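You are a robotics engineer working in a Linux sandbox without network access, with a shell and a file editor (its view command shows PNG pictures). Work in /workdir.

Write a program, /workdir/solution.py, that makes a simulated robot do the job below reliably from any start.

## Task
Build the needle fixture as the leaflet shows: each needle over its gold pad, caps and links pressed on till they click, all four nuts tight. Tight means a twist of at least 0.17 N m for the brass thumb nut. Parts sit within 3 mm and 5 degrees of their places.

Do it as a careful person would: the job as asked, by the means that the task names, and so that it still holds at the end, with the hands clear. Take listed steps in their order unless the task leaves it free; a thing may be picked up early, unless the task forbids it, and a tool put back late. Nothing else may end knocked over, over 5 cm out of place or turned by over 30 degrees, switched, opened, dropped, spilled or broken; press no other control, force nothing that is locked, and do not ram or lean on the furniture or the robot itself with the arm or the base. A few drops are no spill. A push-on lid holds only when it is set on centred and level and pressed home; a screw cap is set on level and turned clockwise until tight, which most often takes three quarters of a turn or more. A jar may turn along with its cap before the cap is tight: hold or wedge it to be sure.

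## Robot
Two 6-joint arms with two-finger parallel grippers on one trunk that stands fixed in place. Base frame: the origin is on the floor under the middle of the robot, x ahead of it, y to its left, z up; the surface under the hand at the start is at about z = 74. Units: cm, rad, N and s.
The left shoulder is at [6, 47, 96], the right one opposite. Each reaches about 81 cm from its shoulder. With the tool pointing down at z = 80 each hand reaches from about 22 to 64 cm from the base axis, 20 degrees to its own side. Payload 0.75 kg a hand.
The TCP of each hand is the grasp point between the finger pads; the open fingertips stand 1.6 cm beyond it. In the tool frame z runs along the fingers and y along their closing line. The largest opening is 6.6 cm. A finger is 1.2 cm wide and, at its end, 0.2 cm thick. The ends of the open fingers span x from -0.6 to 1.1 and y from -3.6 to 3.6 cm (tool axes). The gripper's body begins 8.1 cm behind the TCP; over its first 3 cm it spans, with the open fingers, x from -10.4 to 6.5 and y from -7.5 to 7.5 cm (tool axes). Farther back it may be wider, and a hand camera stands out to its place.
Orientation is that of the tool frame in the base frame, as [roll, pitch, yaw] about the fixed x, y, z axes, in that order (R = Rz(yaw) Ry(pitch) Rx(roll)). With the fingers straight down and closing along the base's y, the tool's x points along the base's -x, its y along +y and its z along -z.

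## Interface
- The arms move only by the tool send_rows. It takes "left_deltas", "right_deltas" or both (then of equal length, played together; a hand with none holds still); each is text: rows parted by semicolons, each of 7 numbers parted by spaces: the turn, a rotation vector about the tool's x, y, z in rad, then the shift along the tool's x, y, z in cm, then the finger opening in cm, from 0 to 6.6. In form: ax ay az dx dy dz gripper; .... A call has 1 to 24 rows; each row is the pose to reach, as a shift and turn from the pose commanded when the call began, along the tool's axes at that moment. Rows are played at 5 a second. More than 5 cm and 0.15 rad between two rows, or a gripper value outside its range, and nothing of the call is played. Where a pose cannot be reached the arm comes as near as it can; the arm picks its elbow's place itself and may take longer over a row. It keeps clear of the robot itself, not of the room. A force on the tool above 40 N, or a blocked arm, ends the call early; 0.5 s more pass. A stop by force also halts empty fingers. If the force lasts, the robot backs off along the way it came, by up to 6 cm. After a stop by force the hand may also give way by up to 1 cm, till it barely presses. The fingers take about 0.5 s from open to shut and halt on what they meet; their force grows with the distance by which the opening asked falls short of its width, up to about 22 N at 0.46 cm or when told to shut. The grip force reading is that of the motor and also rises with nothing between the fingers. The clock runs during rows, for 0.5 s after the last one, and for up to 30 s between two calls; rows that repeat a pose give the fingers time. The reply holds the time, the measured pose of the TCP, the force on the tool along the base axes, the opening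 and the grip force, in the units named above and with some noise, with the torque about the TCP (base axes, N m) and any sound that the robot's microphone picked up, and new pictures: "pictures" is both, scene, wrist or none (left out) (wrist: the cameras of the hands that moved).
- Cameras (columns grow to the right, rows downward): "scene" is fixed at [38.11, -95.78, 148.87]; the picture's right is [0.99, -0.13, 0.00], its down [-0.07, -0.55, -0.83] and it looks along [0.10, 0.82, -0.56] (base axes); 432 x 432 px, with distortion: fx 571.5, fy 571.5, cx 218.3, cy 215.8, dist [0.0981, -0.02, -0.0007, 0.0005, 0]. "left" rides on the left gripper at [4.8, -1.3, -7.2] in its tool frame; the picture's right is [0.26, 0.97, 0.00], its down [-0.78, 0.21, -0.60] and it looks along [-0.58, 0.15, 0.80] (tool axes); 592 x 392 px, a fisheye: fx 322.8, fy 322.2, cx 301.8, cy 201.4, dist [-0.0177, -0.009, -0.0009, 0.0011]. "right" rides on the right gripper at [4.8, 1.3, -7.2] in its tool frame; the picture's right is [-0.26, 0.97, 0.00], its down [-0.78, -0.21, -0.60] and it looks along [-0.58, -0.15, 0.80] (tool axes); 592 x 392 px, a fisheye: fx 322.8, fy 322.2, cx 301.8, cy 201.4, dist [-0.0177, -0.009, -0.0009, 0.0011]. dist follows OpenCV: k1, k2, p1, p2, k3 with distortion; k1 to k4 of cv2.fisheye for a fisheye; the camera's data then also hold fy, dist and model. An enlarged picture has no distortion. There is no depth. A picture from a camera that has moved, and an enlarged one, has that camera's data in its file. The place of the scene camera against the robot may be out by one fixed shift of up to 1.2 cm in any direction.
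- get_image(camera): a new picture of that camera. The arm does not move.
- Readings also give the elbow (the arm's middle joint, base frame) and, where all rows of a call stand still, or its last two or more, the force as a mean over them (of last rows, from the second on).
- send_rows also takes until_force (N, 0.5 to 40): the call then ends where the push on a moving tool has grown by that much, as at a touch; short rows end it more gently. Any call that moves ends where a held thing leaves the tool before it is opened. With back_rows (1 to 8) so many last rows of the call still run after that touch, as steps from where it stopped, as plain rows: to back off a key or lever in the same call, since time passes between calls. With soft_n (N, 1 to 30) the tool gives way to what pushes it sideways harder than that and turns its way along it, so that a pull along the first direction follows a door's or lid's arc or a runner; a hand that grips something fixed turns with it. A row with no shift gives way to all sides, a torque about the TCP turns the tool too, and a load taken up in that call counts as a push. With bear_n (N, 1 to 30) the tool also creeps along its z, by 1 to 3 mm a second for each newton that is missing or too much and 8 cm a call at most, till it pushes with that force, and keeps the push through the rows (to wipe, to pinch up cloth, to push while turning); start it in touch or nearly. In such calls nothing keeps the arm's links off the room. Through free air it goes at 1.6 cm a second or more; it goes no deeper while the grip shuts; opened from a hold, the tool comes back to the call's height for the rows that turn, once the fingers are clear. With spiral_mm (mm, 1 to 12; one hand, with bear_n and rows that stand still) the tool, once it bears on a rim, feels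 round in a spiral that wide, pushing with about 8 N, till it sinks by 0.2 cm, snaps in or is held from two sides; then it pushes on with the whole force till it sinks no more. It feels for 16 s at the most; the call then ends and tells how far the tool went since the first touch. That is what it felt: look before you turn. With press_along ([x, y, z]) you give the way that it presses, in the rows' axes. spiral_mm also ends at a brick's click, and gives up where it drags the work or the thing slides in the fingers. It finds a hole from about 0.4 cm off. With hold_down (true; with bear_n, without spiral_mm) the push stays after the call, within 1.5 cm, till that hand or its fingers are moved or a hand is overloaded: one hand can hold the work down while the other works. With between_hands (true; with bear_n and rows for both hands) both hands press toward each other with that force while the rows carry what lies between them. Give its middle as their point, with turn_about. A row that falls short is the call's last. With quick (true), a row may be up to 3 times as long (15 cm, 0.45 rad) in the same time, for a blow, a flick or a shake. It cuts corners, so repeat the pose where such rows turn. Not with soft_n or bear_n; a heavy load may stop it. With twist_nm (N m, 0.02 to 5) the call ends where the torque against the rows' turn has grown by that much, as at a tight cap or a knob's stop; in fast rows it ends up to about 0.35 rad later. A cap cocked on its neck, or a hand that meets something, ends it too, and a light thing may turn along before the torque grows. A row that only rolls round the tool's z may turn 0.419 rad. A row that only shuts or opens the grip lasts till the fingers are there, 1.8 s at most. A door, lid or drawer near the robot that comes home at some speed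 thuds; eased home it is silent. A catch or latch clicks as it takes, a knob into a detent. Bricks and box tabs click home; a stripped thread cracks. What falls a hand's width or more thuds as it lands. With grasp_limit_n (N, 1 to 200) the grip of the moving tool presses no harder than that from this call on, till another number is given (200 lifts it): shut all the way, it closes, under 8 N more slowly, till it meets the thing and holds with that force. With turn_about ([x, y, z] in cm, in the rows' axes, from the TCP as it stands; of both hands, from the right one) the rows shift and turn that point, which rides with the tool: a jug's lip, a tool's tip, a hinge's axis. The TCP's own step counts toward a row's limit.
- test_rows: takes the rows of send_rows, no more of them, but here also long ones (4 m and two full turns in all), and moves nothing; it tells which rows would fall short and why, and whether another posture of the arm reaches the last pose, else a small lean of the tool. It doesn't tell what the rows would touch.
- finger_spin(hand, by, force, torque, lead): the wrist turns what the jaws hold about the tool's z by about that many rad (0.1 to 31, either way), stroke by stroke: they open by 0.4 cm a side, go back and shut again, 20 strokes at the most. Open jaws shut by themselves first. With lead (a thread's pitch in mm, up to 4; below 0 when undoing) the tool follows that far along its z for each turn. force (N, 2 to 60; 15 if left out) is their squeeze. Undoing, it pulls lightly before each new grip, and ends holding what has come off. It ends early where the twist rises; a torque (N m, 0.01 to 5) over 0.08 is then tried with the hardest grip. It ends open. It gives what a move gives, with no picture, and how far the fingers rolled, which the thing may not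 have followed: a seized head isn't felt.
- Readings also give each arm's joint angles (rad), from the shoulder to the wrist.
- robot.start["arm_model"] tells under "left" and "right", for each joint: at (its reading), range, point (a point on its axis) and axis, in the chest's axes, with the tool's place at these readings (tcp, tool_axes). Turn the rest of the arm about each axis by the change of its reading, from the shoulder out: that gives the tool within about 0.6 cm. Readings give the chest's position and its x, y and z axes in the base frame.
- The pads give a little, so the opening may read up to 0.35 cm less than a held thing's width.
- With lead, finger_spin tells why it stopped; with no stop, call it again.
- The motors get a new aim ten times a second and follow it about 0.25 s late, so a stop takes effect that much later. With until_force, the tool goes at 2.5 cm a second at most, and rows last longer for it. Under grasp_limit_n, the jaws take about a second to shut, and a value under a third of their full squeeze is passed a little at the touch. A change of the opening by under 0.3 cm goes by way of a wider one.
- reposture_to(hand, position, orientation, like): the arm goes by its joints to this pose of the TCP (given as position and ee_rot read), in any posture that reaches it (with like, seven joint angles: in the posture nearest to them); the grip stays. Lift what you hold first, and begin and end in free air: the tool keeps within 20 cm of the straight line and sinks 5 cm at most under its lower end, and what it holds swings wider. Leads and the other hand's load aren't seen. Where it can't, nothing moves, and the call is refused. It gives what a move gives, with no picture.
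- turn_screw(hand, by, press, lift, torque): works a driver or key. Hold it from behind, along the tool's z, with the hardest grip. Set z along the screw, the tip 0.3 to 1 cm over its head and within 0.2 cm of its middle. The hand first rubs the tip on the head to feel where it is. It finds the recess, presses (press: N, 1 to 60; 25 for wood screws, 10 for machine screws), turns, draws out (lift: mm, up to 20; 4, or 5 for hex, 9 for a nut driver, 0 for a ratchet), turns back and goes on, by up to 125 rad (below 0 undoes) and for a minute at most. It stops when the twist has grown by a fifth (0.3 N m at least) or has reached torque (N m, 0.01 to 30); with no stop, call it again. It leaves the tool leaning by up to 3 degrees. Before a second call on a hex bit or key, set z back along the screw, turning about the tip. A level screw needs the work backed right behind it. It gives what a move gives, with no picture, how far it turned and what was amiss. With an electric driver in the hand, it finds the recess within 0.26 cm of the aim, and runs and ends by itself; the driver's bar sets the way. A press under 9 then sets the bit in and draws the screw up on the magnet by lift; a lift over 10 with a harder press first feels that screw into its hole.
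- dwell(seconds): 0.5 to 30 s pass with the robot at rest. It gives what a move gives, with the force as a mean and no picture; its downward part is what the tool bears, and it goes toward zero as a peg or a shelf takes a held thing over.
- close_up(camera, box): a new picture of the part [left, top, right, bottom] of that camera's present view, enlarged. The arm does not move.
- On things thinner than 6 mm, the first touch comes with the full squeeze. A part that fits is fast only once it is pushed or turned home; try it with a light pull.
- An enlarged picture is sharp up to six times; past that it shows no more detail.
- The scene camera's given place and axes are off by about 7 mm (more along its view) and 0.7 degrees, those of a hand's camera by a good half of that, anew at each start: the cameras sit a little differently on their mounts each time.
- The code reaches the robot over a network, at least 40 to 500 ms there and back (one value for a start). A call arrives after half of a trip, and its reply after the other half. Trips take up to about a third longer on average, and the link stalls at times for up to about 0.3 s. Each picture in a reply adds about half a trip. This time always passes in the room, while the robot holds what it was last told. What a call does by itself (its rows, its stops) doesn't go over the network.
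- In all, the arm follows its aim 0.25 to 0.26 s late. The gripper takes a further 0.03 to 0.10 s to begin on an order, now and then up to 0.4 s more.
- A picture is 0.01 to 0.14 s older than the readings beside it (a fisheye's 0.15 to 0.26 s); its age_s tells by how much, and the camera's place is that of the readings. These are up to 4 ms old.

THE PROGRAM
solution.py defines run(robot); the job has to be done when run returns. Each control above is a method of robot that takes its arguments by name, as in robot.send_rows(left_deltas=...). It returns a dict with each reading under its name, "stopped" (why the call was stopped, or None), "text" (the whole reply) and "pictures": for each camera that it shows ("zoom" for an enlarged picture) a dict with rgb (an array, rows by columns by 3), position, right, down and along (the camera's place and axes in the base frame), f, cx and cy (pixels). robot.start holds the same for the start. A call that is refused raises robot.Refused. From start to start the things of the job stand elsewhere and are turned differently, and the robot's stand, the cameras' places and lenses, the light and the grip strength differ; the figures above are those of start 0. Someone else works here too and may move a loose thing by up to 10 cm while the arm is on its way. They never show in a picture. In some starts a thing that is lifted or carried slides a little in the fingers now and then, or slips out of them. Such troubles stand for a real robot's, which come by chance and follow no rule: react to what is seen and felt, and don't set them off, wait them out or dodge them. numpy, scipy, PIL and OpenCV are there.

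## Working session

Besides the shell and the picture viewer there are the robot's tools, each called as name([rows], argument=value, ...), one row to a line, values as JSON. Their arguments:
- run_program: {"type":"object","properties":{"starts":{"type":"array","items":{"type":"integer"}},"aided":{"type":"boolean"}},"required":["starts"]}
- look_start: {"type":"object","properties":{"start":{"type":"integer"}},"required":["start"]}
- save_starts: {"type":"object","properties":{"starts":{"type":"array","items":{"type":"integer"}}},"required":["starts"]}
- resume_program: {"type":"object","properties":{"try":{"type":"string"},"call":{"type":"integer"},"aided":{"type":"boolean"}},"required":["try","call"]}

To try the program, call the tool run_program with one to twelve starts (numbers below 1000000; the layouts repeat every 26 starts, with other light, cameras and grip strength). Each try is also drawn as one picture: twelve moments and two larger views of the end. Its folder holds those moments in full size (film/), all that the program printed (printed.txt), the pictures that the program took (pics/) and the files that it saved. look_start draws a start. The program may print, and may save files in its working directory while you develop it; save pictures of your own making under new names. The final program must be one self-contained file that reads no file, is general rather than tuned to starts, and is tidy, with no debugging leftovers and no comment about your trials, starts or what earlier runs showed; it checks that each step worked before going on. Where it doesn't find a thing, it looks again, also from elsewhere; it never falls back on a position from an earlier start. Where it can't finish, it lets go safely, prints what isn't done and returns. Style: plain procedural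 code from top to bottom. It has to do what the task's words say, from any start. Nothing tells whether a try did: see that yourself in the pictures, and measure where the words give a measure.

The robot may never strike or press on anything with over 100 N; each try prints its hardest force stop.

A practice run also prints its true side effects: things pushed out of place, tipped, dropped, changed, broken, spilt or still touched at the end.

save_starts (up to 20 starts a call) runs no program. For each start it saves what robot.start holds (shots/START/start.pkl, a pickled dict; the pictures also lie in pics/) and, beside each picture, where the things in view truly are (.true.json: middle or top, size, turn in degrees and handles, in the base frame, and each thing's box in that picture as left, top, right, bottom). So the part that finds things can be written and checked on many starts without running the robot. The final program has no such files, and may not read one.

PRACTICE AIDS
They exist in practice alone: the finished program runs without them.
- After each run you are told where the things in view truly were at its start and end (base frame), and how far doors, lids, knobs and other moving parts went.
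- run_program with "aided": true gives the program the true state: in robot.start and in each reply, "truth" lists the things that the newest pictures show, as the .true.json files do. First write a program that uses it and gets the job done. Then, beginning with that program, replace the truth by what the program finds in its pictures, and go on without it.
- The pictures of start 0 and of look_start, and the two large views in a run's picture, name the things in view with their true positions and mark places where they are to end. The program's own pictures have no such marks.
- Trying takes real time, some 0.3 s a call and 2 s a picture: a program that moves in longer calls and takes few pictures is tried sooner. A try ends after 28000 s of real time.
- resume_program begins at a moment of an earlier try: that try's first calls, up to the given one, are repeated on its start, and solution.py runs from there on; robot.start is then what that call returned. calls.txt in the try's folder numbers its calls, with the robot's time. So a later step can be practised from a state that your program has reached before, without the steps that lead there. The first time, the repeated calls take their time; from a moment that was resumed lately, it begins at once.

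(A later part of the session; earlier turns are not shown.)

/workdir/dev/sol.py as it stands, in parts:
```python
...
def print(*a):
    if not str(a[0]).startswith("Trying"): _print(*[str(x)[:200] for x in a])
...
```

run_program(starts=[160,162,164,168,150,131,133,135,137,139,141,143])

```text
start 160: the program ran to its end; ended at 2165 s after 942 calls; force stops 0; side effects: none; picture: runs/035_start160/film.png
truly, at the start (base frame, cm): fixture base middle [55.5, -1.5, 76.5], turned -90.0 degrees; board nest middle [41.5, 3.7, 74.6], turned -87.0 degrees; red test board middle [41.0, -9.0, 74.8], turned -94.0 degrees; steel pillar middle [32.2, 8.5, 75.2], turned -148.0 degrees; red needle arm middle [57.1, 16.8, 75.9], turned -49.0 degrees; steel pillar middle [46.5, -16.2, 75.2], turned 48.0 degrees; yellow needle arm middle [42.6, 8.9, 75.0], turned -28.0 degrees; steel pillar middle [31.0, -15.5, 75.2], turned 2.0 degrees; green needle arm middle [59.9, 25.3, 74.5], turned -179.0 degrees; steel pillar middle [63.2, -24.6, 75.2], turned -156.0 degrees; black needle arm middle [63.8, 19.5, 76.1], turned 175.0 degrees; white retaining cap middle [33.6, -6.7, 74.8], turned -108.0 degrees; white retaining cap middle [34.2, -26.5, 74.8], turned -6.0 degrees; brass thumb nut middle [39.5, -25.3, 75.0], turned -156.0 degrees; brass thumb nut middle [51.5, -25.0, 75.0], turned 9.0 degrees; brass thumb nut middle [41.9, -18.9, 75.0], turned -84.0 degrees
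truly, at the end (base frame, cm): fixture base middle [41.3, -12.6, 76.5], turned -114.0 degrees; board nest middle [38.5, -11.3, 75.7], turned -114.0 degrees; red test board middle [38.6, -11.3, 76.9], turned -114.0 degrees; steel pillar middle [45.1, -16.8, 76.3], turned -21.0 degrees; red needle arm middle [45.3, -8.6, 77.3], turned -81.0 degrees; steel pillar middle [46.9, -12.4, 76.3], turned 131.0 degrees; yellow needle arm middle [44.0, -11.8, 77.3], turned -102.0 degrees; steel pillar middle [48.9, -8.0, 76.3], turned 38.0 degrees; green needle arm middle [42.5, -15.0, 77.3], turned -125.0 degrees; steel pillar middle [43.1, -21.2, 76.3], turned 63.0 degrees; black needle arm middle [41.1, -18.2, 77.3], turned -146.0 degrees; white retaining cap middle [40.8, -6.2, 77.2], turned -89.0 degrees; white retaining cap middle [36.2, -16.5, 77.2], turned 1.0 degrees; brass thumb nut middle [45.0, -16.9, 79.4], turned -177.0 degrees; brass thumb nut middle [47.0, -12.5, 79.4], turned 60.0 degrees; brass thumb nut middle [48.9, -8.1, 79.4], turned -65.0 degrees
The fixture is built.

start 162: the program ran to its end; ended at 2178 s after 1079 calls; force stops 0; side effects: none; picture: runs/035_start162/film.png
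truly, at the start (base frame, cm): fixture base middle [55.5, 8.5, 76.5], turned -90.0 degrees; board nest middle [38.0, 14.4, 74.6], turned -90.0 degrees; red test board middle [57.0, -9.2, 74.8], turned -76.0 degrees; steel pillar middle [49.2, -11.4, 75.2], turned 150.0 degrees; red needle arm middle [56.6, 25.5, 75.9], turned -154.0 degrees; steel pillar middle [41.8, -14.9, 75.2], turned -49.0 degrees; yellow needle arm middle [49.1, 26.6, 75.9], turned 11.0 degrees; steel pillar middle [56.3, -18.5, 75.2], turned -108.0 degrees; green needle arm middle [64.0, 36.1, 75.6], turned 172.0 degrees; steel pillar middle [32.0, -4.9, 75.2], turned -46.0 degrees; black needle arm middle [37.7, 18.7, 75.1], turned -52.0 degrees; white retaining cap middle [43.9, -0.9, 74.8], turned -23.0 degrees; white retaining cap middle [38.0, -6.4, 74.8], turned 113.0 degrees; brass thumb nut middle [50.4, -16.1, 75.0], turned 121.0 degrees; brass thumb nut middle [36.7, -16.1, 75.0], turned -173.0 degrees; brass thumb nut middle [36.3, 2.1, 75.0], turned -124.0 degrees
truly, at the end (base frame, cm): fixture base middle [37.9, -10.5, 76.5], turned -101.0 degrees; board nest middle [35.0, -9.9, 75.7], turned 79.0 degrees; red test board middle [35.0, -9.9, 76.9], turned -101.0 degrees; steel pillar middle [44.4, -4.4, 76.3], turned 131.0 degrees; red needle arm middle [41.0, -5.8, 77.3], turned -68.0 degrees; steel pillar middle [42.5, -13.9, 76.3], turned 111.0 degrees; yellow needle arm middle [40.4, -9.2, 77.3], turned -89.0 degrees; steel pillar middle [41.6, -18.6, 76.3], turned 31.0 degrees; green needle arm middle [39.6, -12.6, 77.3], turned -114.0 degrees; steel pillar middle [43.4, -9.1, 76.3], turned -159.0 degrees; black needle arm middle [39.0, -16.1, 77.3], turned -133.0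 degrees; white retaining cap middle [33.8, -15.4, 77.2], turned -171.0 degrees; white retaining cap middle [36.0, -4.4, 77.2], turned 56.0 degrees; brass thumb nut middle [41.6, -18.6, 79.4], turned -85.0 degrees; brass thumb nut middle [43.4, -9.2, 79.4], turned -147.0 degrees; brass thumb nut middle [44.4, -4.5, 79.4], turned -66.0 degrees
Trying again: stopped in row 14 (right hand): the held thing left the tool; the commanded pose is now the measured one
Trying again: the nut isn't in place
Trying again: the fingers didn't get hold of the nut
Trying again: the fingers didn't get hold of the nut
Trying again: the nut doesn't lie as it did
Trying again: the fingers didn't get hold of the nut
Trying again: the nut doesn't lie as it did
Trying again: the nut doesn't lie as it did
The fixture is built.

start 164: the program ran to its end; ended at 1946 s after 993 calls; force stops 0; side effects: none; picture: runs/035_start164/film.png
truly, at the start (base frame, cm): fixture base middle [55.5, -1.5, 76.5], turned -90.0 degrees; board nest middle [41.5, 3.7, 74.6], turned -87.0 degrees; red test board middle [40.8, -11.3, 74.8], turned -98.0 degrees; steel pillar middle [52.2, -22.3, 75.2], turned 131.0 degrees; red needle arm middle [68.5, 26.4, 74.5], turned -63.0 degrees; steel pillar middle [63.9, -16.2, 75.2], turned -117.0 degrees; yellow needle arm middle [43.0, 9.0, 75.4], turned 30.0 degrees; steel pillar middle [56.7, -23.1, 75.2], turned -38.0 degrees; green needle arm middle [60.9, 14.6, 76.0], turned -9.0 degrees; steel pillar middle [46.7, -16.7, 75.2], turned -160.0 degrees; black needle arm middle [52.2, 16.3, 75.9], turned 0.0 degrees; white retaining cap middle [32.7, 4.4, 74.8], turned -107.0 degrees; white retaining cap middle [33.7, -2.8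, 74.8], turned -24.0 degrees; brass thumb nut middle [41.9, -24.6, 75.0], turned 7.0 degrees; brass thumb nut middle [34.1, -11.8, 75.0], turned -51.0 degrees; brass thumb nut middle [56.3, -17.5, 75.0], turned -170.0 degrees
truly, at the end (base frame, cm): fixture base middle [40.1, -13.3, 76.5], turned -114.0 degrees; board nest middle [37.4, -12.1, 75.7], turned -114.0 degrees; red test board middle [37.5, -12.0, 76.9], turned -114.0 degrees; steel pillar middle [45.8, -13.2, 76.3], turned 151.0 degrees; red needle arm middle [44.3, -9.3, 77.3], turned -82.0 degrees; steel pillar middle [42.0, -21.9, 76.3], turned 23.0 degrees; yellow needle arm middle [42.9, -12.5, 77.3], turned -102.0 degrees; steel pillar middle [43.9, -17.6, 76.3], turned -138.0 degrees; green needle arm middle [41.4, -15.7, 77.3], turned -126.0 degrees; steel pillar middle [47.8, -8.8, 76.3], turned 26.0 degrees; black needle arm middle [40.0, -18.9, 77.3], turned -148.0 degrees; white retaining cap middle [35.1, -17.2, 77.2], turned 33.0 degrees; white retaining cap middle [39.7, -6.9, 77.2], turned -34.0 degrees; brass thumb nut middle [45.9, -13.2, 79.4], turned -35.0 degrees; brass thumb nut middle [47.8, -8.8, 79.4], turned -91.0 degrees; brass thumb nut middle [43.9, -17.6, 79.4], turned 143.0 degrees
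Trying again: the fingers didn't get hold of the green arm
Trying again: the fingers didn't get hold of the green arm
Trying again: the fingers didn't get hold of the green arm
Trying again: the nut isn't in place
The fixture is built.

start 168: the program ran to its end; ended at 1887 s after 1012 calls; force stops 0; side effects: none; picture: runs/035_start168/film.png
truly, at the start (base frame, cm): fixture base middle [55.5, -11.5, 76.5], turned -90.0 degrees; board nest middle [42.7, -8.4, 74.6], turned -83.0 degrees; red test board middle [37.2, -22.8, 74.8], turned -9.0 degrees; steel pillar middle [40.0, -34.7, 75.2], turned 140.0 degrees; red needle arm middle [61.6, 6.3, 74.7], turned 92.0 degrees; steel pillar middle [45.2, -19.7, 75.2], turned -163.0 degrees; yellow needle arm middle [33.5, -10.0, 74.5], turned -53.0 degrees; steel pillar middle [64.5, -30.3, 75.2], turned -123.0 degrees; green needle arm middle [62.7, 14.2, 74.5], turned -70.0 degrees; steel pillar middle [44.0, -37.1, 75.2], turned 14.0 degrees; black needle arm middle [52.2, 6.3, 75.9], turned 0.0 degrees; white retaining cap middle [33.6, -31.3, 74.8], turned -25.0 degrees; white retaining cap middle [35.0, -16.1, 74.8], turned -90.0 degrees; brass thumb nut middle [54.0, -32.9, 75.0], turned 17.0 degrees; brass thumb nut middle [51.9, -27.2, 75.0], turned 18.0 degrees; brass thumb nut middle [45.1, -25.9, 75.0], turned 145.0 degrees
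truly, at the end (base frame, cm): fixture base middle [45.1, -19.7, 76.5], turned -113.0 degrees; board nest middle [42.4, -18.5, 75.7], turned 66.0 degrees; red test board middle [42.4, -18.5, 76.9], turned -114.0 degrees; steel pillar middle [48.9, -24.0, 76.3], turned 133.0 degrees; red needle arm middle [49.1, -15.8, 77.3], turned -81.0 degrees; steel pillar middle [52.8, -15.2, 76.3], turned -124.0 degrees; yellow needle arm middle [47.9, -19.0, 77.3], turned -102.0 degrees; steel pillar middle [47.0, -28.4, 76.3], turned -15.0 degrees; green needle arm middle [46.3, -22.2, 77.3], turned -125.0 degrees; steel pillar middle [50.8, -19.6, 76.3], turned 37.0 degrees; black needle arm middle [45.0, -25.4, 77.3], turned -145.0 degrees; white retaining cap middle [44.6, -13.4, 77.2], turned -18.0 degrees; white retaining cap middle [40.1, -23.6, 77.3], turned -143.0 degrees; brass thumb nut middle [50.8, -19.6, 79.4], turned 66.0 degrees; brass thumb nut middle [48.9, -24.0, 79.4], turned -140.0 degrees; brass thumb nut middle [52.7, -15.2, 79.4], turned -168.0 degrees
Trying again: the fingers didn't get hold of the red link
Trying again: the fingers didn't get hold of the red link
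Trying again: the fingers didn't get hold of the red link
Trying again: the fingers didn't get hold of the black link
Trying again: the black link doesn't lie as it did
Trying again: the fingers didn't get hold of the red arm
Trying again: the fingers didn't get hold of the red arm
Trying again: the nut isn't in place
The fixture is built.

start 150: the program ran to its end; ended at 1878 s after 1000 calls; force stops 0; side effects: none; picture: runs/035_start150/film.png
truly, at the start (base frame, cm): fixture base middle [55.5, -1.5, 76.5], turned -90.0 degrees; board nest middle [39.2, 0.3, 74.6], turned -88.0 degrees; red test board middle [40.5, -12.1, 74.8], turned 0.0 degrees; steel pillar middle [46.6, -27.1, 75.2], turned -110.0 degrees; red needle arm middle [59.6, 15.1, 75.9], turned 159.0 degrees; steel pillar middle [57.4, -20.4, 75.2], turned 134.0 degrees; yellow needle arm middle [40.8, 4.9, 75.6], turned 92.0 degrees; steel pillar middle [65.3, -5.0, 75.2], turned 175.0 degrees; green needle arm middle [44.6, 24.9, 74.5], turned 87.0 degrees; steel pillar middle [57.6, -15.5, 75.2], turned -165.0 degrees; black needle arm middle [52.2, 16.3, 75.9], turned 0.0 degrees; white retaining cap middle [32.7, 5.9, 74.8], turned 9.0 degrees; white retaining cap middle [32.6, -15.7, 74.8], turned 19.0 degrees; brass thumb nut middle [65.4, -18.2, 75.0], turned -60.0 degrees; brass thumb nut middle [45.8, -20.1, 75.0], turned 148.0 degrees; brass thumb nut middle [61.5, -23.1, 75.0], turned -78.0 degrees
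truly, at the end (base frame, cm): fixture base middle [40.3, -13.9, 76.5], turned -112.0 degrees; board nest middle [37.6, -12.8, 75.7], turned -112.0 degrees; red test board middle [37.7, -12.7, 76.9], turned -112.0 degrees; steel pillar middle [46.0, -13.6, 76.3], turned -88.0 degrees; red needle arm middle [44.3, -9.7, 77.3], turned -79.0 degrees; steel pillar middle [44.3, -18.0, 76.3], turned -128.0 degrees; yellow needle arm middle [43.0, -13.1, 77.3], turned -100.0 degrees; steel pillar middle [42.5, -22.5, 76.3], turned -108.0 degrees; green needle arm middle [41.8, -16.3, 77.3], turned -123.0 degrees; steel pillar middle [47.8, -9.1, 76.3], turned -155.0 degrees; black needle arm middle [40.4, -19.6, 77.3], turned -144.0 degrees; white retaining cap middle [35.5, -18.0, 77.2], turned 127.0 degrees; brass thumb nut middle [42.5, -22.5, 79.4], turned 174.0 degrees; brass thumb nut middle [46.0, -13.6, 79.4], turned 125.0 degrees; brass thumb nut middle [44.3, -18.0, 79.4], turned -118.0 degrees; brass thumb nut middle [47.8, -9.1, 79.4], turned -92.0 degrees
Trying again: the fingers didn't get hold of the nest
The fixture is built.

start 131: the program ran to its end; ended at 2737 s after 1246 calls; force stops 0; side effects: none; picture: runs/035_start131/film.png
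truly, at the start (base frame, cm): fixture base middle [55.5, 8.5, 76.5], turned -90.0 degrees; board nest middle [40.9, 13.8, 74.6], turned -91.0 degrees; red test board middle [43.2, 0.3, 74.8], turned -86.0 degrees; steel pillar middle [60.7, -5.7, 75.2], turned 3.0 degrees; red needle arm middle [55.8, 26.0, 75.9], turned 3.0 degrees; steel pillar middle [45.5, -6.8, 75.2], turned 34.0 degrees; yellow needle arm middle [44.1, 35.6, 74.5], turned -81.0 degrees; steel pillar middle [60.3, -11.8, 75.2], turned 142.0 degrees; green needle arm middle [61.5, 27.6, 75.9], turned 0.0 degrees; steel pillar middle [39.7, -17.0, 75.2], turned 1.0 degrees; black needle arm middle [40.3, 16.9, 75.1], turned -54.0 degrees; white retaining cap middle [35.3, 1.1, 74.8], turned 21.0 degrees; white retaining cap middle [33.1, 35.4, 74.8], turned 65.0 degrees; brass thumb nut middle [33.9, -4.9, 75.0], turned 155.0 degrees; brass thumb nut middle [65.2, -15.1, 75.0], turned -69.0 degrees; brass thumb nut middle [55.4, -6.4, 75.0], turned -82.0 degrees
truly, at the end (base frame, cm): fixture base middle [37.9, 13.0, 76.5], turned -74.0 degrees; board nest middle [35.0, 12.2, 75.7], turned -74.0 degrees; red test board middle [35.0, 12.1, 76.9], turned -74.0 degrees; steel pillar middle [42.2, 16.7, 76.3], turned 152.0 degrees; red needle arm middle [38.6, 18.7, 77.3], turned -42.0 degrees; steel pillar middle [44.8, 7.5, 76.3], turned -133.0 degrees; yellow needle arm middle [39.5, 15.3, 77.3], turned -62.0 degrees; steel pillar middle [40.9, 21.4, 76.3], turned -37.0 degrees; green needle arm middle [40.4, 11.9, 77.3], turned -86.0 degrees; steel pillar middle [43.5, 12.1, 76.3], turned 22.0 degrees; black needle arm middle [41.3, 8.5, 77.3], turned -107.0 degrees; white retaining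 cap middle [33.4, 17.6, 77.3], turned -158.0 degrees; white retaining cap middle [36.5, 6.8, 77.2], turned 20.0 degrees; brass thumb nut middle [43.5, 12.1, 79.4], turned -118.0 degrees; brass thumb nut middle [44.8, 7.5, 79.4], turned 35.0 degrees; brass thumb nut middle [40.9, 21.4, 79.4], turned -86.0 degrees
Trying again: stopped in row 24 (right hand): the held thing left the tool; the commanded pose is now the measured one
Trying again: the fingers didn't get hold of the nut
Trying again: the fingers didn't get hold of the nut
Trying again: the fingers didn't get hold of the nut
Trying again: the fingers didn't get hold of the nut
Trying again: the fingers didn't get hold of the nut
Trying again: the fingers didn't get hold of the nut
The fixture is built.

start 133: the program ran to its end; ended at 1944 s after 890 calls; force stops 0; side effects: none; picture: runs/035_start133/film.png
truly, at the start (base frame, cm): fixture base middle [55.5, -6.5, 76.5], turned -90.0 degrees; board nest middle [41.1, -0.6, 74.6], turned -90.0 degrees; red test board middle [41.9, -14.0, 74.8], turned -88.0 degrees; steel pillar middle [58.6, -20.7, 75.2], turned 168.0 degrees; red needle arm middle [59.2, 11.4, 75.9], turned 2.0 degrees; steel pillar middle [50.8, -33.3, 75.2], turned -39.0 degrees; yellow needle arm middle [30.8, 1.3, 74.5], turned -179.0 degrees; steel pillar middle [40.5, -21.5, 75.2], turned 65.0 degrees; green needle arm middle [47.4, 11.5, 75.6], turned -166.0 degrees; steel pillar middle [55.9, -24.6, 75.2], turned 159.0 degrees; black needle arm middle [39.2, 4.6, 74.9], turned 74.0 degrees; white retaining cap middle [33.7, -6.0, 74.8], turned 12.0 degrees; white retaining cap middle [35.4, -19.0, 74.8], turned -54.0 degrees; brass thumb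 nut middle [36.1, -29.4, 75.0], turned 51.0 degrees; brass thumb nut middle [48.8, -20.2, 75.0], turned 102.0 degrees; brass thumb nut middle [44.0, -28.8, 75.0], turned -155.0 degrees
truly, at the end (base frame, cm): fixture base middle [43.7, -15.5, 76.5], turned -112.0 degrees; board nest middle [41.0, -14.4, 75.7], turned -112.0 degrees; red test board middle [41.1, -14.4, 76.9], turned -112.0 degrees; steel pillar middle [45.8, -24.1, 76.3], turned 34.0 degrees; red needle arm middle [47.7, -11.5, 77.3], turned -80.0 degrees; steel pillar middle [47.7, -19.7, 76.3], turned -33.0 degrees; yellow needle arm middle [46.4, -14.7, 77.3], turned -100.0 degrees; steel pillar middle [51.4, -10.9, 76.3], turned 146.0 degrees; green needle arm middle [45.1, -18.0, 77.3], turned -124.0 degrees; steel pillar middle [49.5, -15.3, 76.3], turned 150.0 degrees; black needle arm middle [43.7, -21.2, 77.3], turned -145.0 degrees; white retaining cap middle [38.8, -19.6, 77.2], turned 78.0 degrees; white retaining cap middle [43.1, -9.2, 77.2], turned -92.0 degrees; brass thumb nut middle [47.6, -19.8, 79.4], turned 93.0 degrees; brass thumb nut middle [51.3, -10.9, 79.4], turned 150.0 degrees; brass thumb nut middle [49.5, -15.3, 79.4], turned 173.0 degrees
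Trying again: the pillar won't go in
The fixture is built.

start 135: the program ran to its end; ended at 1917 s after 968 calls; force stops 0; side effects: none; picture: runs/035_start135/film.png
truly, at the start (base frame, cm): fixture base middle [55.5, -1.5, 76.5], turned -90.0 degrees; board nest middle [37.3, 5.7, 74.6], turned -92.0 degrees; red test board middle [38.2, -7.8, 74.8], turned -95.0 degrees; steel pillar middle [59.3, -17.5, 75.2], turned 12.0 degrees; red needle arm middle [43.6, 25.4, 74.5], turned 80.0 degrees; steel pillar middle [47.2, -17.4, 75.2], turned -87.0 degrees; yellow needle arm middle [47.6, 16.8, 75.9], turned 0.0 degrees; steel pillar middle [43.4, -23.3, 75.2], turned -162.0 degrees; green needle arm middle [62.2, 19.1, 75.9], turned -52.0 degrees; steel pillar middle [39.1, -22.5, 75.2], turned -25.0 degrees; black needle arm middle [55.3, 20.8, 75.9], turned -4.0 degrees; white retaining cap middle [52.9, -18.4, 74.8], turned 86.0 degrees; white retaining cap middle [33.7, -19.3, 74.8], turned 0.0 degrees; brass thumb nut middle [55.5, -23.5, 75.0], turned 95.0 degrees; brass thumb nut middle [67.4, -15.6, 75.0], turned 82.0 degrees; brass thumb nut middle [64.6, -20.5, 75.0], turned 72.0 degrees
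truly, at the end (base frame, cm): fixture base middle [41.5, -13.2, 76.5], turned -114.0 degrees; board nest middle [38.8, -12.0, 75.7], turned -114.0 degrees; red test board middle [38.9, -12.0, 76.9], turned -114.0 degrees; steel pillar middle [43.3, -21.9, 76.3], turned 67.0 degrees; red needle arm middle [45.6, -9.3, 77.3], turned -80.0 degrees; steel pillar middle [49.2, -8.7, 76.3], turned -144.0 degrees; yellow needle arm middle [44.2, -12.5, 77.3], turned -102.0 degrees; steel pillar middle [45.3, -17.6, 76.3], turned 22.0 degrees; green needle arm middle [42.7, -15.7, 77.3], turned -126.0 degrees; steel pillar middle [47.2, -13.2, 76.3], turned 5.0 degrees; black needle arm middle [41.3, -18.9, 77.3], turned -147.0 degrees; white retaining cap middle [41.0, -6.9, 77.2], turned 46.0 degrees; white retaining cap middle [36.5, -17.1, 77.2], turned -116.0 degrees; brass thumb nut middle [49.2, -8.8, 79.4], turned 144.0 degrees; brass thumb nut middle [43.3, -21.9, 79.4], turned -179.0 degrees; brass thumb nut middle [45.2, -17.5, 79.4], turned 26.0 degrees
Trying again: stopped in row 8 (right hand): the held thing left the tool; the commanded pose is now the measured one
The fixture is built.

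start 137: the program ran to its end; ended at 1698 s after 924 calls; force stops 0; side effects: none; picture: runs/035_start137/film.png
truly, at the start (base frame, cm): fixture base middle [55.5, -1.5, 76.5], turned -90.0 degrees; board nest middle [41.9, -1.2, 74.6], turned -92.0 degrees; red test board middle [39.8, -13.8, 74.8], turned 161.0 degrees; steel pillar middle [32.2, -19.7, 75.2], turned 161.0 degrees; red needle arm middle [64.6, 26.3, 74.5], turned -168.0 degrees; steel pillar middle [34.3, -2.7, 75.2], turned 156.0 degrees; yellow needle arm middle [48.2, 24.4, 74.5], turned -79.0 degrees; steel pillar middle [59.5, -22.3, 75.2], turned 77.0 degrees; green needle arm middle [46.5, 4.4, 74.6], turned 95.0 degrees; steel pillar middle [51.7, -23.5, 75.2], turned 172.0 degrees; black needle arm middle [52.2, 16.3, 75.9], turned 0.0 degrees; white retaining cap middle [35.0, 4.3, 74.8], turned 25.0 degrees; white retaining cap middle [37.5, -27.5, 74.8], turned -10.0 degrees; brass thumb nut middle [70.6, -23.2, 75.0], turned 35.0 degrees; brass thumb nut middle [65.2, -16.3, 75.0], turned -112.0 degrees; brass thumb nut middle [44.0, -28.6, 75.0], turned 45.0 degrees
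truly, at the end (base frame, cm): fixture base middle [41.1, -13.4, 76.5], turned -110.0 degrees; board nest middle [38.3, -12.3, 75.7], turned -110.0 degrees; red test board middle [38.4, -12.3, 76.9], turned -110.0 degrees; steel pillar middle [48.5, -8.4, 76.3], turned 37.0 degrees; red needle arm middle [44.9, -9.2, 77.3], turned -78.0 degrees; steel pillar middle [45.2, -17.4, 76.3], turned 150.0 degrees; yellow needle arm middle [43.8, -12.5, 77.3], turned -98.0 degrees; steel pillar middle [43.6, -21.9, 76.3], turned -88.0 degrees; green needle arm middle [42.6, -15.8, 77.3], turned -122.0 degrees; steel pillar middle [46.8, -12.9, 76.3], turned 179.0 degrees; black needle arm middle [41.4, -19.1, 77.3], turned -143.0 degrees; white retaining cap middle [36.4, -17.6, 77.2], turned -9.0 degrees; white retaining cap middle [40.2, -7.1, 77.2], turned 33.0 degrees; brass thumb nut middle [43.5, -22.0, 79.4], turned 85.0 degrees; brass thumb nut middle [45.2, -17.4, 79.4], turned -62.0 degrees; brass thumb nut middle [46.8, -12.9, 79.4], turned 100.0 degrees
The fixture is built.

start 139: the program ran to its end; ended at 2048 s after 1016 calls; force stops 0; side effects: none; picture: runs/035_start139/film.png
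truly, at the start (base frame, cm): fixture base middle [55.5, 8.5, 76.5], turned -90.0 degrees; board nest middle [39.5, 15.7, 74.6], turned -97.0 degrees; red test board middle [42.9, 1.9, 74.8], turned -95.0 degrees; steel pillar middle [59.6, -10.8, 75.2], turned -71.0 degrees; red needle arm middle [52.9, 34.2, 74.5], turned -83.0 degrees; steel pillar middle [31.3, 12.9, 75.2], turned 99.0 degrees; yellow needle arm middle [64.9, 34.4, 74.5], turned 2.0 degrees; steel pillar middle [44.8, -7.0, 75.2], turned 12.0 degrees; green needle arm middle [58.7, 22.9, 75.2], turned 131.0 degrees; steel pillar middle [65.0, -4.4, 75.2], turned -87.0 degrees; black needle arm middle [52.2, 26.3, 75.9], turned 0.0 degrees; white retaining cap middle [32.5, 20.9, 74.8], turned 2.0 degrees; white retaining cap middle [34.3, -5.9, 74.8], turned -162.0 degrees; brass thumb nut middle [54.0, -8.1, 75.0], turned -163.0 degrees; brass thumb nut middle [36.6, -12.2, 75.0], turned -19.0 degrees; brass thumb nut middle [40.5, -16.8, 75.0], turned 3.0 degrees
truly, at the end (base frame, cm): fixture base middle [38.4, -9.1, 76.5], turned -101.0 degrees; board nest middle [35.5, -8.5, 75.7], turned -101.0 degrees; red test board middle [35.5, -8.5, 76.9], turned -101.0 degrees; steel pillar middle [43.9, -7.7, 76.3], turned 54.0 degrees; red needle arm middle [41.4, -4.4, 77.3], turned -69.0 degrees; steel pillar middle [44.9, -3.0, 76.3], turned -29.0 degrees; yellow needle arm middle [40.9, -7.8, 77.3], turned -89.0 degrees; steel pillar middle [42.1, -17.1, 76.3], turned -122.0 degrees; green needle arm middle [40.2, -11.2, 77.3], turned -113.0 degrees; steel pillar middle [43.0, -12.5, 76.3], turned -112.0 degrees; black needle arm middle [39.5, -14.6, 77.3], turned -133.0 degrees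; white retaining cap middle [34.3, -14.0, 77.2], turned 96.0 degrees; brass thumb nut middle [43.0, -12.5, 79.4], turned 59.0 degrees; brass thumb nut middle [44.8, -3.0, 79.4], turned -147.0 degrees; brass thumb nut middle [42.1, -17.2, 79.4], turned 25.0 degrees; brass thumb nut middle [43.9, -7.7, 79.4], turned 123.0 degrees
Trying again: the nest sits askew in the fingers
Trying again: the nest doesn't lie as it did
Trying again: stopped in row 6 (left hand): the held thing left the tool; the commanded pose is now the measured one
Trying again: stopped in row 6 (right hand): the held thing left the tool; the commanded pose is now the measured one
Trying again: the pillar won't go in
Trying again: stopped in row 21 (left hand): the held thing left the tool; the commanded pose is now the measured one
Trying again: the nut doesn't lie as it did
The fixture is built.

start 141: the program ran to its end; ended at 1691 s after 845 calls; force stops 0; side effects: none; picture: runs/035_start141/film.png
truly, at the start (base frame, cm): fixture base middle [55.5, 3.5, 76.5], turned -90.0 degrees; board nest middle [41.5, 8.7, 74.6], turned -87.0 degrees; red test board middle [41.7, -4.0, 74.8], turned -87.0 degrees; steel pillar middle [55.6, -19.7, 75.2], turned 10.0 degrees; red needle arm middle [48.5, 20.7, 75.9], turned -26.0 degrees; steel pillar middle [32.6, -12.6, 75.2], turned 136.0 degrees; yellow needle arm middle [43.3, 30.2, 74.5], turned -82.0 degrees; steel pillar middle [47.1, -20.3, 75.2], turned 72.0 degrees; green needle arm middle [62.8, 19.3, 75.9], turned -28.0 degrees; steel pillar middle [66.2, -11.0, 75.2], turned -12.0 degrees; black needle arm middle [35.3, 8.1, 74.5], turned -165.0 degrees; white retaining cap middle [37.6, -19.1,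 74.8], turned -72.0 degrees; white retaining cap middle [30.6, 7.4, 74.8], turned 84.0 degrees; brass thumb nut middle [33.8, -6.9, 75.0], turned -179.0 degrees; brass thumb nut middle [48.0, -14.7, 75.0], turned -74.0 degrees; brass thumb nut middle [60.9, -11.3, 75.0], turned -160.0 degrees
truly, at the end (base frame, cm): fixture base middle [39.6, -12.8, 76.5], turned -109.0 degrees; board nest middle [36.8, -11.8, 75.7], turned -109.0 degrees; red test board middle [36.9, -11.8, 76.9], turned -109.0 degrees; steel pillar middle [43.7, -16.8, 76.3], turned -98.0 degrees; red needle arm middle [43.4, -8.6, 77.3], turned -76.0 degrees; steel pillar middle [45.3, -12.2, 76.3], turned 142.0 degrees; yellow needle arm middle [42.3, -11.9, 77.3], turned -97.0 degrees; steel pillar middle [46.9, -7.7, 76.3], turned -22.0 degrees; green needle arm middle [41.1, -15.2, 77.3], turned -121.0 degrees; steel pillar middle [42.2, -21.3, 76.3], turned -107.0 degrees; black needle arm middle [39.9, -18.5, 77.3], turned -142.0 degrees; white retaining cap middle [38.6, -6.6, 77.2], turned -108.0 degrees; white retaining cap middle [34.9, -17.1, 77.2], turned 170.0 degrees; brass thumb nut middle [43.7, -16.8, 79.4], turned -123.0 degrees; brass thumb nut middle [45.3, -12.3, 79.4], turned -19.0 degrees; brass thumb nut middle [42.2, -21.3, 79.4], turned 11.0 degrees
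The fixture is built.

start 143: the program ran to its end; ended at 2000 s after 909 calls; force stops 0; side effects: none; picture: runs/035_start143/film.png
truly, at the start (base frame, cm): fixture base middle [55.5, 8.5, 76.5], turned -90.0 degrees; board nest middle [41.5, 13.7, 74.6], turned -87.0 degrees; red test board middle [35.3, -1.0, 74.8], turned -14.0 degrees; steel pillar middle [59.6, -13.3, 75.2], turned 126.0 degrees; red needle arm middle [48.5, 31.9, 75.9], turned -176.0 degrees; steel pillar middle [53.5, -7.1, 75.2], turned -77.0 degrees; yellow needle arm middle [41.2, 18.8, 75.1], turned 115.0 degrees; steel pillar middle [57.5, -9.2, 75.2], turned -64.0 degrees; green needle arm middle [57.7, 28.3, 75.8], turned -127.0 degrees; steel pillar middle [42.4, -2.4, 75.2], turned -88.0 degrees; black needle arm middle [71.9, 36.0, 74.5], turned 173.0 degrees; white retaining cap middle [33.1, 11.3, 74.8], turned -68.0 degrees; white retaining cap middle [33.8, -17.2, 74.8], turned -179.0 degrees; brass thumb nut middle [43.7, -11.5, 75.0], turned 157.0 degrees; brass thumb nut middle [49.3, -11.4, 75.0], turned 176.0 degrees; brass thumb nut middle [33.2, -7.4, 75.0], turned 98.0 degrees
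truly, at the end (base frame, cm): fixture base middle [38.7, -9.8, 76.5], turned -103.0 degrees; board nest middle [35.8, -9.2, 75.7], turned -103.0 degrees; red test board middle [35.9, -9.1, 76.9], turned -103.0 degrees; steel pillar middle [43.2, -13.3, 76.3], turned -8.0 degrees; red needle arm middle [42.0, -5.1, 77.3], turned -70.0 degrees; steel pillar middle [45.4, -3.9, 76.3], turned -62.0 degrees; yellow needle arm middle [41.3, -8.5, 77.3], turned -91.0 degrees; steel pillar middle [44.3, -8.6, 76.3], turned 2.0 degrees; green needle arm middle [40.5, -12.0, 77.3], turned -115.0 degrees; steel pillar middle [42.2, -18.0, 76.3], turned -145.0 degrees; black needle arm middle [39.7, -15.4, 77.3], turned -135.0 degrees; white retaining cap middle [34.5, -14.6, 77.2], turned 112.0 degrees; white retaining cap middle [37.0, -3.7, 77.2], turned 63.0 degrees; brass thumb nut middle [45.3, -3.9, 79.4], turned 152.0 degrees; brass thumb nut middle [44.3, -8.6, 79.4], turned 154.0 degrees; brass thumb nut middle [43.2, -13.3, 79.4], turned 83.0 degrees
Trying again: the base isn't where it was
The fixture is built.
```

```bash
cd /workdir && cmp solution.py dev/final_035.py && echo SAME && python3 -m py_compile solution.py && echo COMPILES && ls -d runs/035* && ls runs/035_start160 && ls runs/035_start160/film | head -30; grep -nE "open\(|imwrite|\.save\(|pickle|truth|np\.load|imread" solution.py | head
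```

```text
SAME
COMPILES
runs/035_start131
runs/035_start133
runs/035_start135
runs/035_start137
runs/035_start139
runs/035_start141
runs/035_start143
runs/035_start150
runs/035_start160
runs/035_start162
runs/035_start164
runs/035_start168
calls.txt
film
film.png
pics
printed.txt
solution.py
00_0s.png
01_54s.png
02_110s.png
03_201s.png
04_312s.png
05_497s.png
06_730s.png
07_906s.png
08_1116s.png
09_1453s.png
10_1792s.png
11_2165s.png
```

View /workdir/runs/035_start139/film.png

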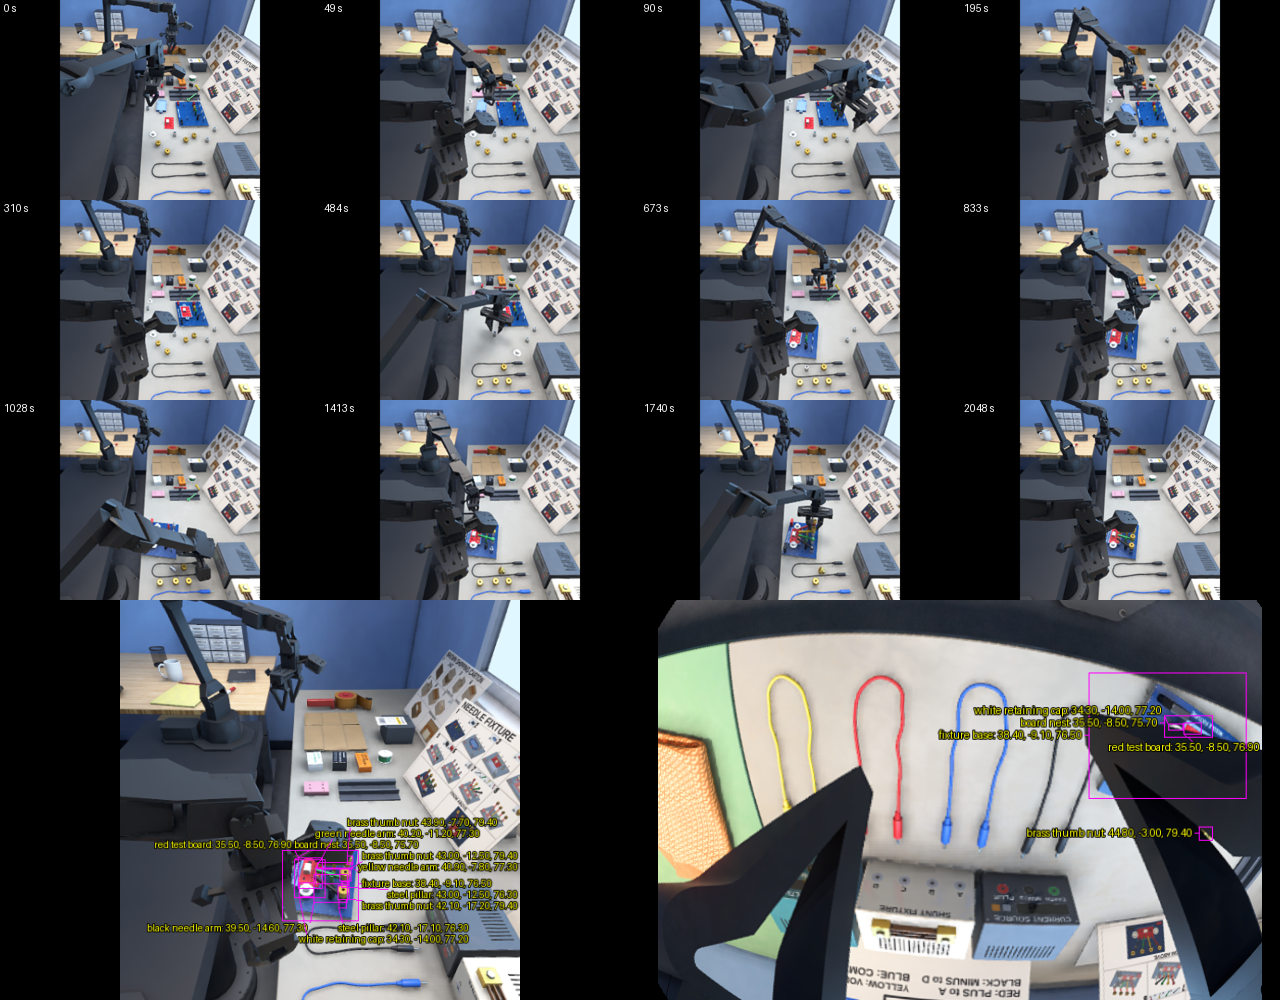

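```bash
cd /workdir && python3 -c "
from PIL import Image
im=Image.open('runs/035_start139/film.png');print(im.size)"; for d in runs/035_start*; do cmp -s $d/solution.py solution.py && s=same || s=DIFF; echo "== $d $s"; cat $d/printed.txt | tail -25; done
```

```text
(1280, 1000)
== runs/035_start131 same
Trying again: stopped in row 24 (right hand): the held thing left the tool; the commanded pose is now the measured one
Trying again: the fingers didn't get hold of the nut
Trying again: the fingers didn't get hold of the nut
Trying again: the fingers didn't get hold of the nut
Trying again: the fingers didn't get hold of the nut
Trying again: the fingers didn't get hold of the nut
Trying again: the fingers didn't get hold of the nut
The fixture is built.
== runs/035_start133 same
Trying again: the pillar won't go in
The fixture is built.
== runs/035_start135 same
Trying again: stopped in row 8 (right hand): the held thing left the tool; the commanded pose is now the measured one
The fixture is built.
== runs/035_start137 same
The fixture is built.
== runs/035_start139 same
Trying again: the nest sits askew in the fingers
Trying again: the nest doesn't lie as it did
Trying again: stopped in row 6 (left hand): the held thing left the tool; the commanded pose is now the measured one
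Trying again: stopped in row 6 (right hand): the held thing left the tool; the commanded pose is now the measured one
Trying again: the pillar won't go in
Trying again: stopped in row 21 (left hand): the held thing left the tool; the commanded pose is now the measured one
Trying again: the nut doesn't lie as it did
The fixture is built.
== runs/035_start141 same
The fixture is built.
== runs/035_start143 same
Trying again: the base isn't where it was
The fixture is built.
== runs/035_start150 same
Trying again: the fingers didn't get hold of the nest
The fixture is built.
== runs/035_start160 same
The fixture is built.
== runs/035_start162 same
Trying again: stopped in row 14 (right hand): the held thing left the tool; the commanded pose is now the measured one
Trying again: the nut isn't in place
Trying again: the fingers didn't get hold of the nut
Trying again: the fingers didn't get hold of the nut
Trying again: the nut doesn't lie as it did
Trying again: the fingers didn't get hold of the nut
Trying again: the nut doesn't lie as it did
Trying again: the nut doesn't lie as it did
The fixture is built.
== runs/035_start164 same
Trying again: the fingers didn't get hold of the green arm
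Trying again: the fingers didn't get hold of the green arm
Trying again: the fingers didn't get hold of the green arm
Trying again: the nut isn't in place
The fixture is built.
== runs/035_start168 same
Trying again: the fingers didn't get hold of the red link
Trying again: the fingers didn't get hold of the red link
Trying again: the fingers didn't get hold of the red link
Trying again: the fingers didn't get hold of the black link
Trying again: the black link doesn't lie as it did
Trying again: the fingers didn't get hold of the red arm
Trying again: the fingers didn't get hold of the red arm
Trying again: the nut isn't in place
The fixture is built.
```

```bash
cd /workdir && cat dev/c2.py; for d in runs/035_start*; do echo "== $d"; ls $d/pics | grep -E "png|jpg" | sort -n | tail -5 | tr '\n' ' '; echo; done; tail -12 runs/035_start139/calls.txt | cut -c1-160; tail -90 solution.py
```

```text
import sys,glob,os,cv2,json,numpy as np
run,a,b=sys.argv[1],int(sys.argv[2]),int(sys.argv[3]); out=sys.argv[4]; S=int(sys.argv[5]) if len(sys.argv)>5 else 160
fs=sorted(glob.glob('/workdir/runs/%s/pics/*.png'%run.replace('/','_start')),key=lambda f:int(os.path.basename(f).split('_')[0]))
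ims=[]
for f in fs:
    n=int(os.path.basename(f).split('_')[0])
    if a<=n<=b and 'zoom' in f:
        im=cv2.imread(f); h,w=im.shape[:2]; s=S/max(h,w); im=cv2.resize(im,(int(w*s),int(h*s)),interpolation=cv2.INTER_AREA)
        c=np.zeros((S,S,3),np.uint8); c[:im.shape[0],:im.shape[1]]=im
        cv2.putText(c,str(n),(2,12),0,0.45,(0,0,0),3); cv2.putText(c,str(n),(2,12),0,0.45,(0,255,255),1); ims.append(c)
W=1600//S
while len(ims)%W: ims.append(np.zeros((S,S,3),np.uint8))
cv2.imwrite('/workdir/pics/'+out,np.vstack([np.hstack(ims[i:i+W]) for i in range(0,len(ims),W)])); print(len(ims))
== runs/035_start131
1268_zoom.png 1276_zoom.png 1280_zoom.png 1284_zoom.png 1316_zoom.png 
== runs/035_start133
897_zoom.png 905_zoom.png 912_zoom.png 916_zoom.png 956_zoom.png 
== runs/035_start135
986_zoom.png 991_zoom.png 998_zoom.png 1002_zoom.png 1035_zoom.png 
== runs/035_start137
934_zoom.png 939_zoom.png 946_zoom.png 950_zoom.png 988_zoom.png 
== runs/035_start139
1028_zoom.png 1034_zoom.png 1042_zoom.png 1046_zoom.png 1085_zoom.png 
== runs/035_start141
860_zoom.png 862_zoom.png 871_zoom.png 875_zoom.png 909_zoom.png 
== runs/035_start143
921_zoom.png 924_zoom.png 931_zoom.png 938_zoom.png 974_zoom.png 
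== runs/035_start150
1010_zoom.png 1017_zoom.png 1021_zoom.png 1025_zoom.png 1065_zoom.png 
== runs/035_start160
957_zoom.png 960_zoom.png 968_zoom.png 972_zoom.png 1009_zoom.png 
== runs/035_start162
1092_zoom.png 1098_zoom.png 1106_zoom.png 1111_zoom.png 1147_zoom.png 
== runs/035_start164
1005_zoom.png 1011_zoom.png 1018_zoom.png 1023_zoom.png 1060_zoom.png 
== runs/035_start168
1020_zoom.png 1022_zoom.png 1029_zoom.png 1033_zoom.png 1077_zoom.png 
1005 2026.8 s send_rows
1006 2028.1 s send_rows
1007 2029.3 s send_rows
1008 2030.6 s send_rows
1009 2033.5 s send_rows
1010 2035.3 s send_rows
1011 2037.2 s send_rows
1012 2038.6 s send_rows
1013 2039.5 s reposture_to
1014 2044.8 s send_rows
1015 2044.9 s close_up
1016 2048.0 s send_rows
    arms = bench["arms"]
    measured = [measure_fingers(arm, start_view(robot, arm)) for arm in arms]
    views = [scene_view(robot.start["pictures"]["scene"])] + [start_view(robot, arm) for arm in arms]
    for arm in arms:
        take_command(robot, arm, joints_for(arm, home_of(arm)))
    plate = find_plate(views + [scene_view(robot.get_image(camera="scene")["pictures"]["scene"])], AHEAD)
    ahead = AHEAD if plate is None else plate[:3, 3]
    for arm, done in zip(arms, measured):
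        backdrop = ahead + [-8, 16 * arm["sign"], 0]
        for turn in (0.0, 0.4, -0.4):
            if not done and view_from(robot, call_on(robot, bench, arm), backdrop, 22, 0.4, 0, turn):
                done = measure_fingers(arm, look(robot, arm))
    find_base(robot, bench, arms[0], ahead)
    for arm in arms:
        views = calibrate(robot, bench, call_on(robot, bench, arm), arm is arms[0], 7)
        if len(views) < 3:
            raise LookupError("the %s camera doesn't make out the base" % arm["side"])
        arm["table"] = table_colour(views, bench["plate"])
    bench["first plate"] = bench["plate"].copy()
    survey(robot, bench, apply(bench["plate"], np.c_[SURVEY, np.zeros(len(SURVEY))]), SHAPES)
    for kind in SHAPES:
        if lacking(bench, kind):
            search(robot, bench, kind)


def go_on(robot, bench):
    """Does the one thing that is most pressing."""
    free_hands(robot, bench)
    if bench["base lost"]:
        find_base(robot, bench, nearest_arm(bench, bench["plate"][:3, 3]), bench["plate"][:3, 3])
    elif bench["lost"]:
        search(robot, bench, bench["lost"].pop())
    elif out_of_reach(bench, bench["plate"]) > (0.6 if len(bench["fitted"]) > 2 else 0.0) and not fits_from_afar(bench):
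        bring_base(robot, bench)
    elif bench["placed"]:
        secure(robot, bench)
    else:
        fit_next(robot, bench)


def build(robot, bench):
    """Goes through the leaflet, trying again after each mishap as long as there is progress."""
    idle = 0
    while len(bench["fitted"]) < len(STEPS) and idle < (30 if len(bench["fitted"]) > 2 else 50):
        done = len(bench["fitted"])
        try:
            go_on(robot, bench)
        except (RuntimeError, ValueError, robot.Refused) as trouble:
            print("Trying again:", trouble)
            if "force" in str(trouble):
                bench["missed"] += bench["missed"][-1:] * 3
                idle += 3
        idle = 0 if len(bench["fitted"]) > done else idle + 1


def stand_clear(robot, bench):
    """Lets go of whatever is held, at last just over what lies under the hand, and takes both hands away."""
    for attempt in range(5):
        try:
            for arm in bench["arms"]:
                if attempt >= 3 and holding(arm):
                    follow(robot, arm, [lowered(arm, arm["q"], widened(tops_of(bench), 1.0))], 1.0)
                    let_go(robot, arm, arm["held"]["grip"]["opening"])
            free_hands(robot, bench)
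            send_home(robot, bench["arms"])
            return
        except (RuntimeError, ValueError, robot.Refused) as trouble:
            print("Trying again:", trouble)


def run(robot):
    cv2.setNumThreads(1)
    bench = {
        "arms": [new_arm(robot, side) for side in ("right", "left")],
        "parts": [], "fitted": [], "lost": [], "last seen": {}, "missed": [], "tried": [], "placed": None, "refits": 0,
        "plate": None,
        "free": np.zeros(MAP_SIZE, bool), "reserved": np.zeros(MAP_SIZE, bool),
        "solid": np.ones((len(LEVELS), MAP_SIZE[0] // 2, MAP_SIZE[1] // 2), bool),
    }
    for arm in bench["arms"]:
        take_reply(arm, robot.start)
    try:
        get_ready(robot, bench)
        build(robot, bench)
    except (LookupError, RuntimeError, ValueError, robot.Refused) as trouble:
        print("Stopped:", trouble)
    stand_clear(robot, bench)
    left = [part["kind"] + " (in place, but not felt to be fast)" for part in bench["fitted"] if not part["fast"]]
    left += [kind for kind, _, _ in STEPS[len(bench["fitted"]):]]
    print("Not done: " + ", ".join(left) if left else "The fixture is built.")
```

```bash
cd /workdir && python3 - <<'E'
import glob,os,cv2,numpy as np
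ims=[]
for d in sorted(glob.glob('runs/035_start*')):
    fs=sorted(glob.glob(d+'/pics/*_zoom.png'),key=lambda f:int(os.path.basename(f).split('_')[0]))
    im=cv2.imread(fs[-1]);S=440;h,w=im.shape[:2];s=S/max(h,w)
    im=cv2.resize(im,(int(w*s),int(h*s)),interpolation=cv2.INTER_AREA)
    c=np.zeros((S,S,3),np.uint8);c[:im.shape[0],:im.shape[1]]=im
    t=d[-3:]+' '+os.path.basename(fs[-1])
    cv2.putText(c,t,(2,16),0,0.6,(0,0,0),3);cv2.putText(c,t,(2,16),0,0.6,(0,255,255),1);ims.append(c)
cv2.imwrite('pics/end035.png',np.vstack([np.hstack(ims[i:i+4]) for i in range(0,12,4)]))
E
```

```text
(no output)
```

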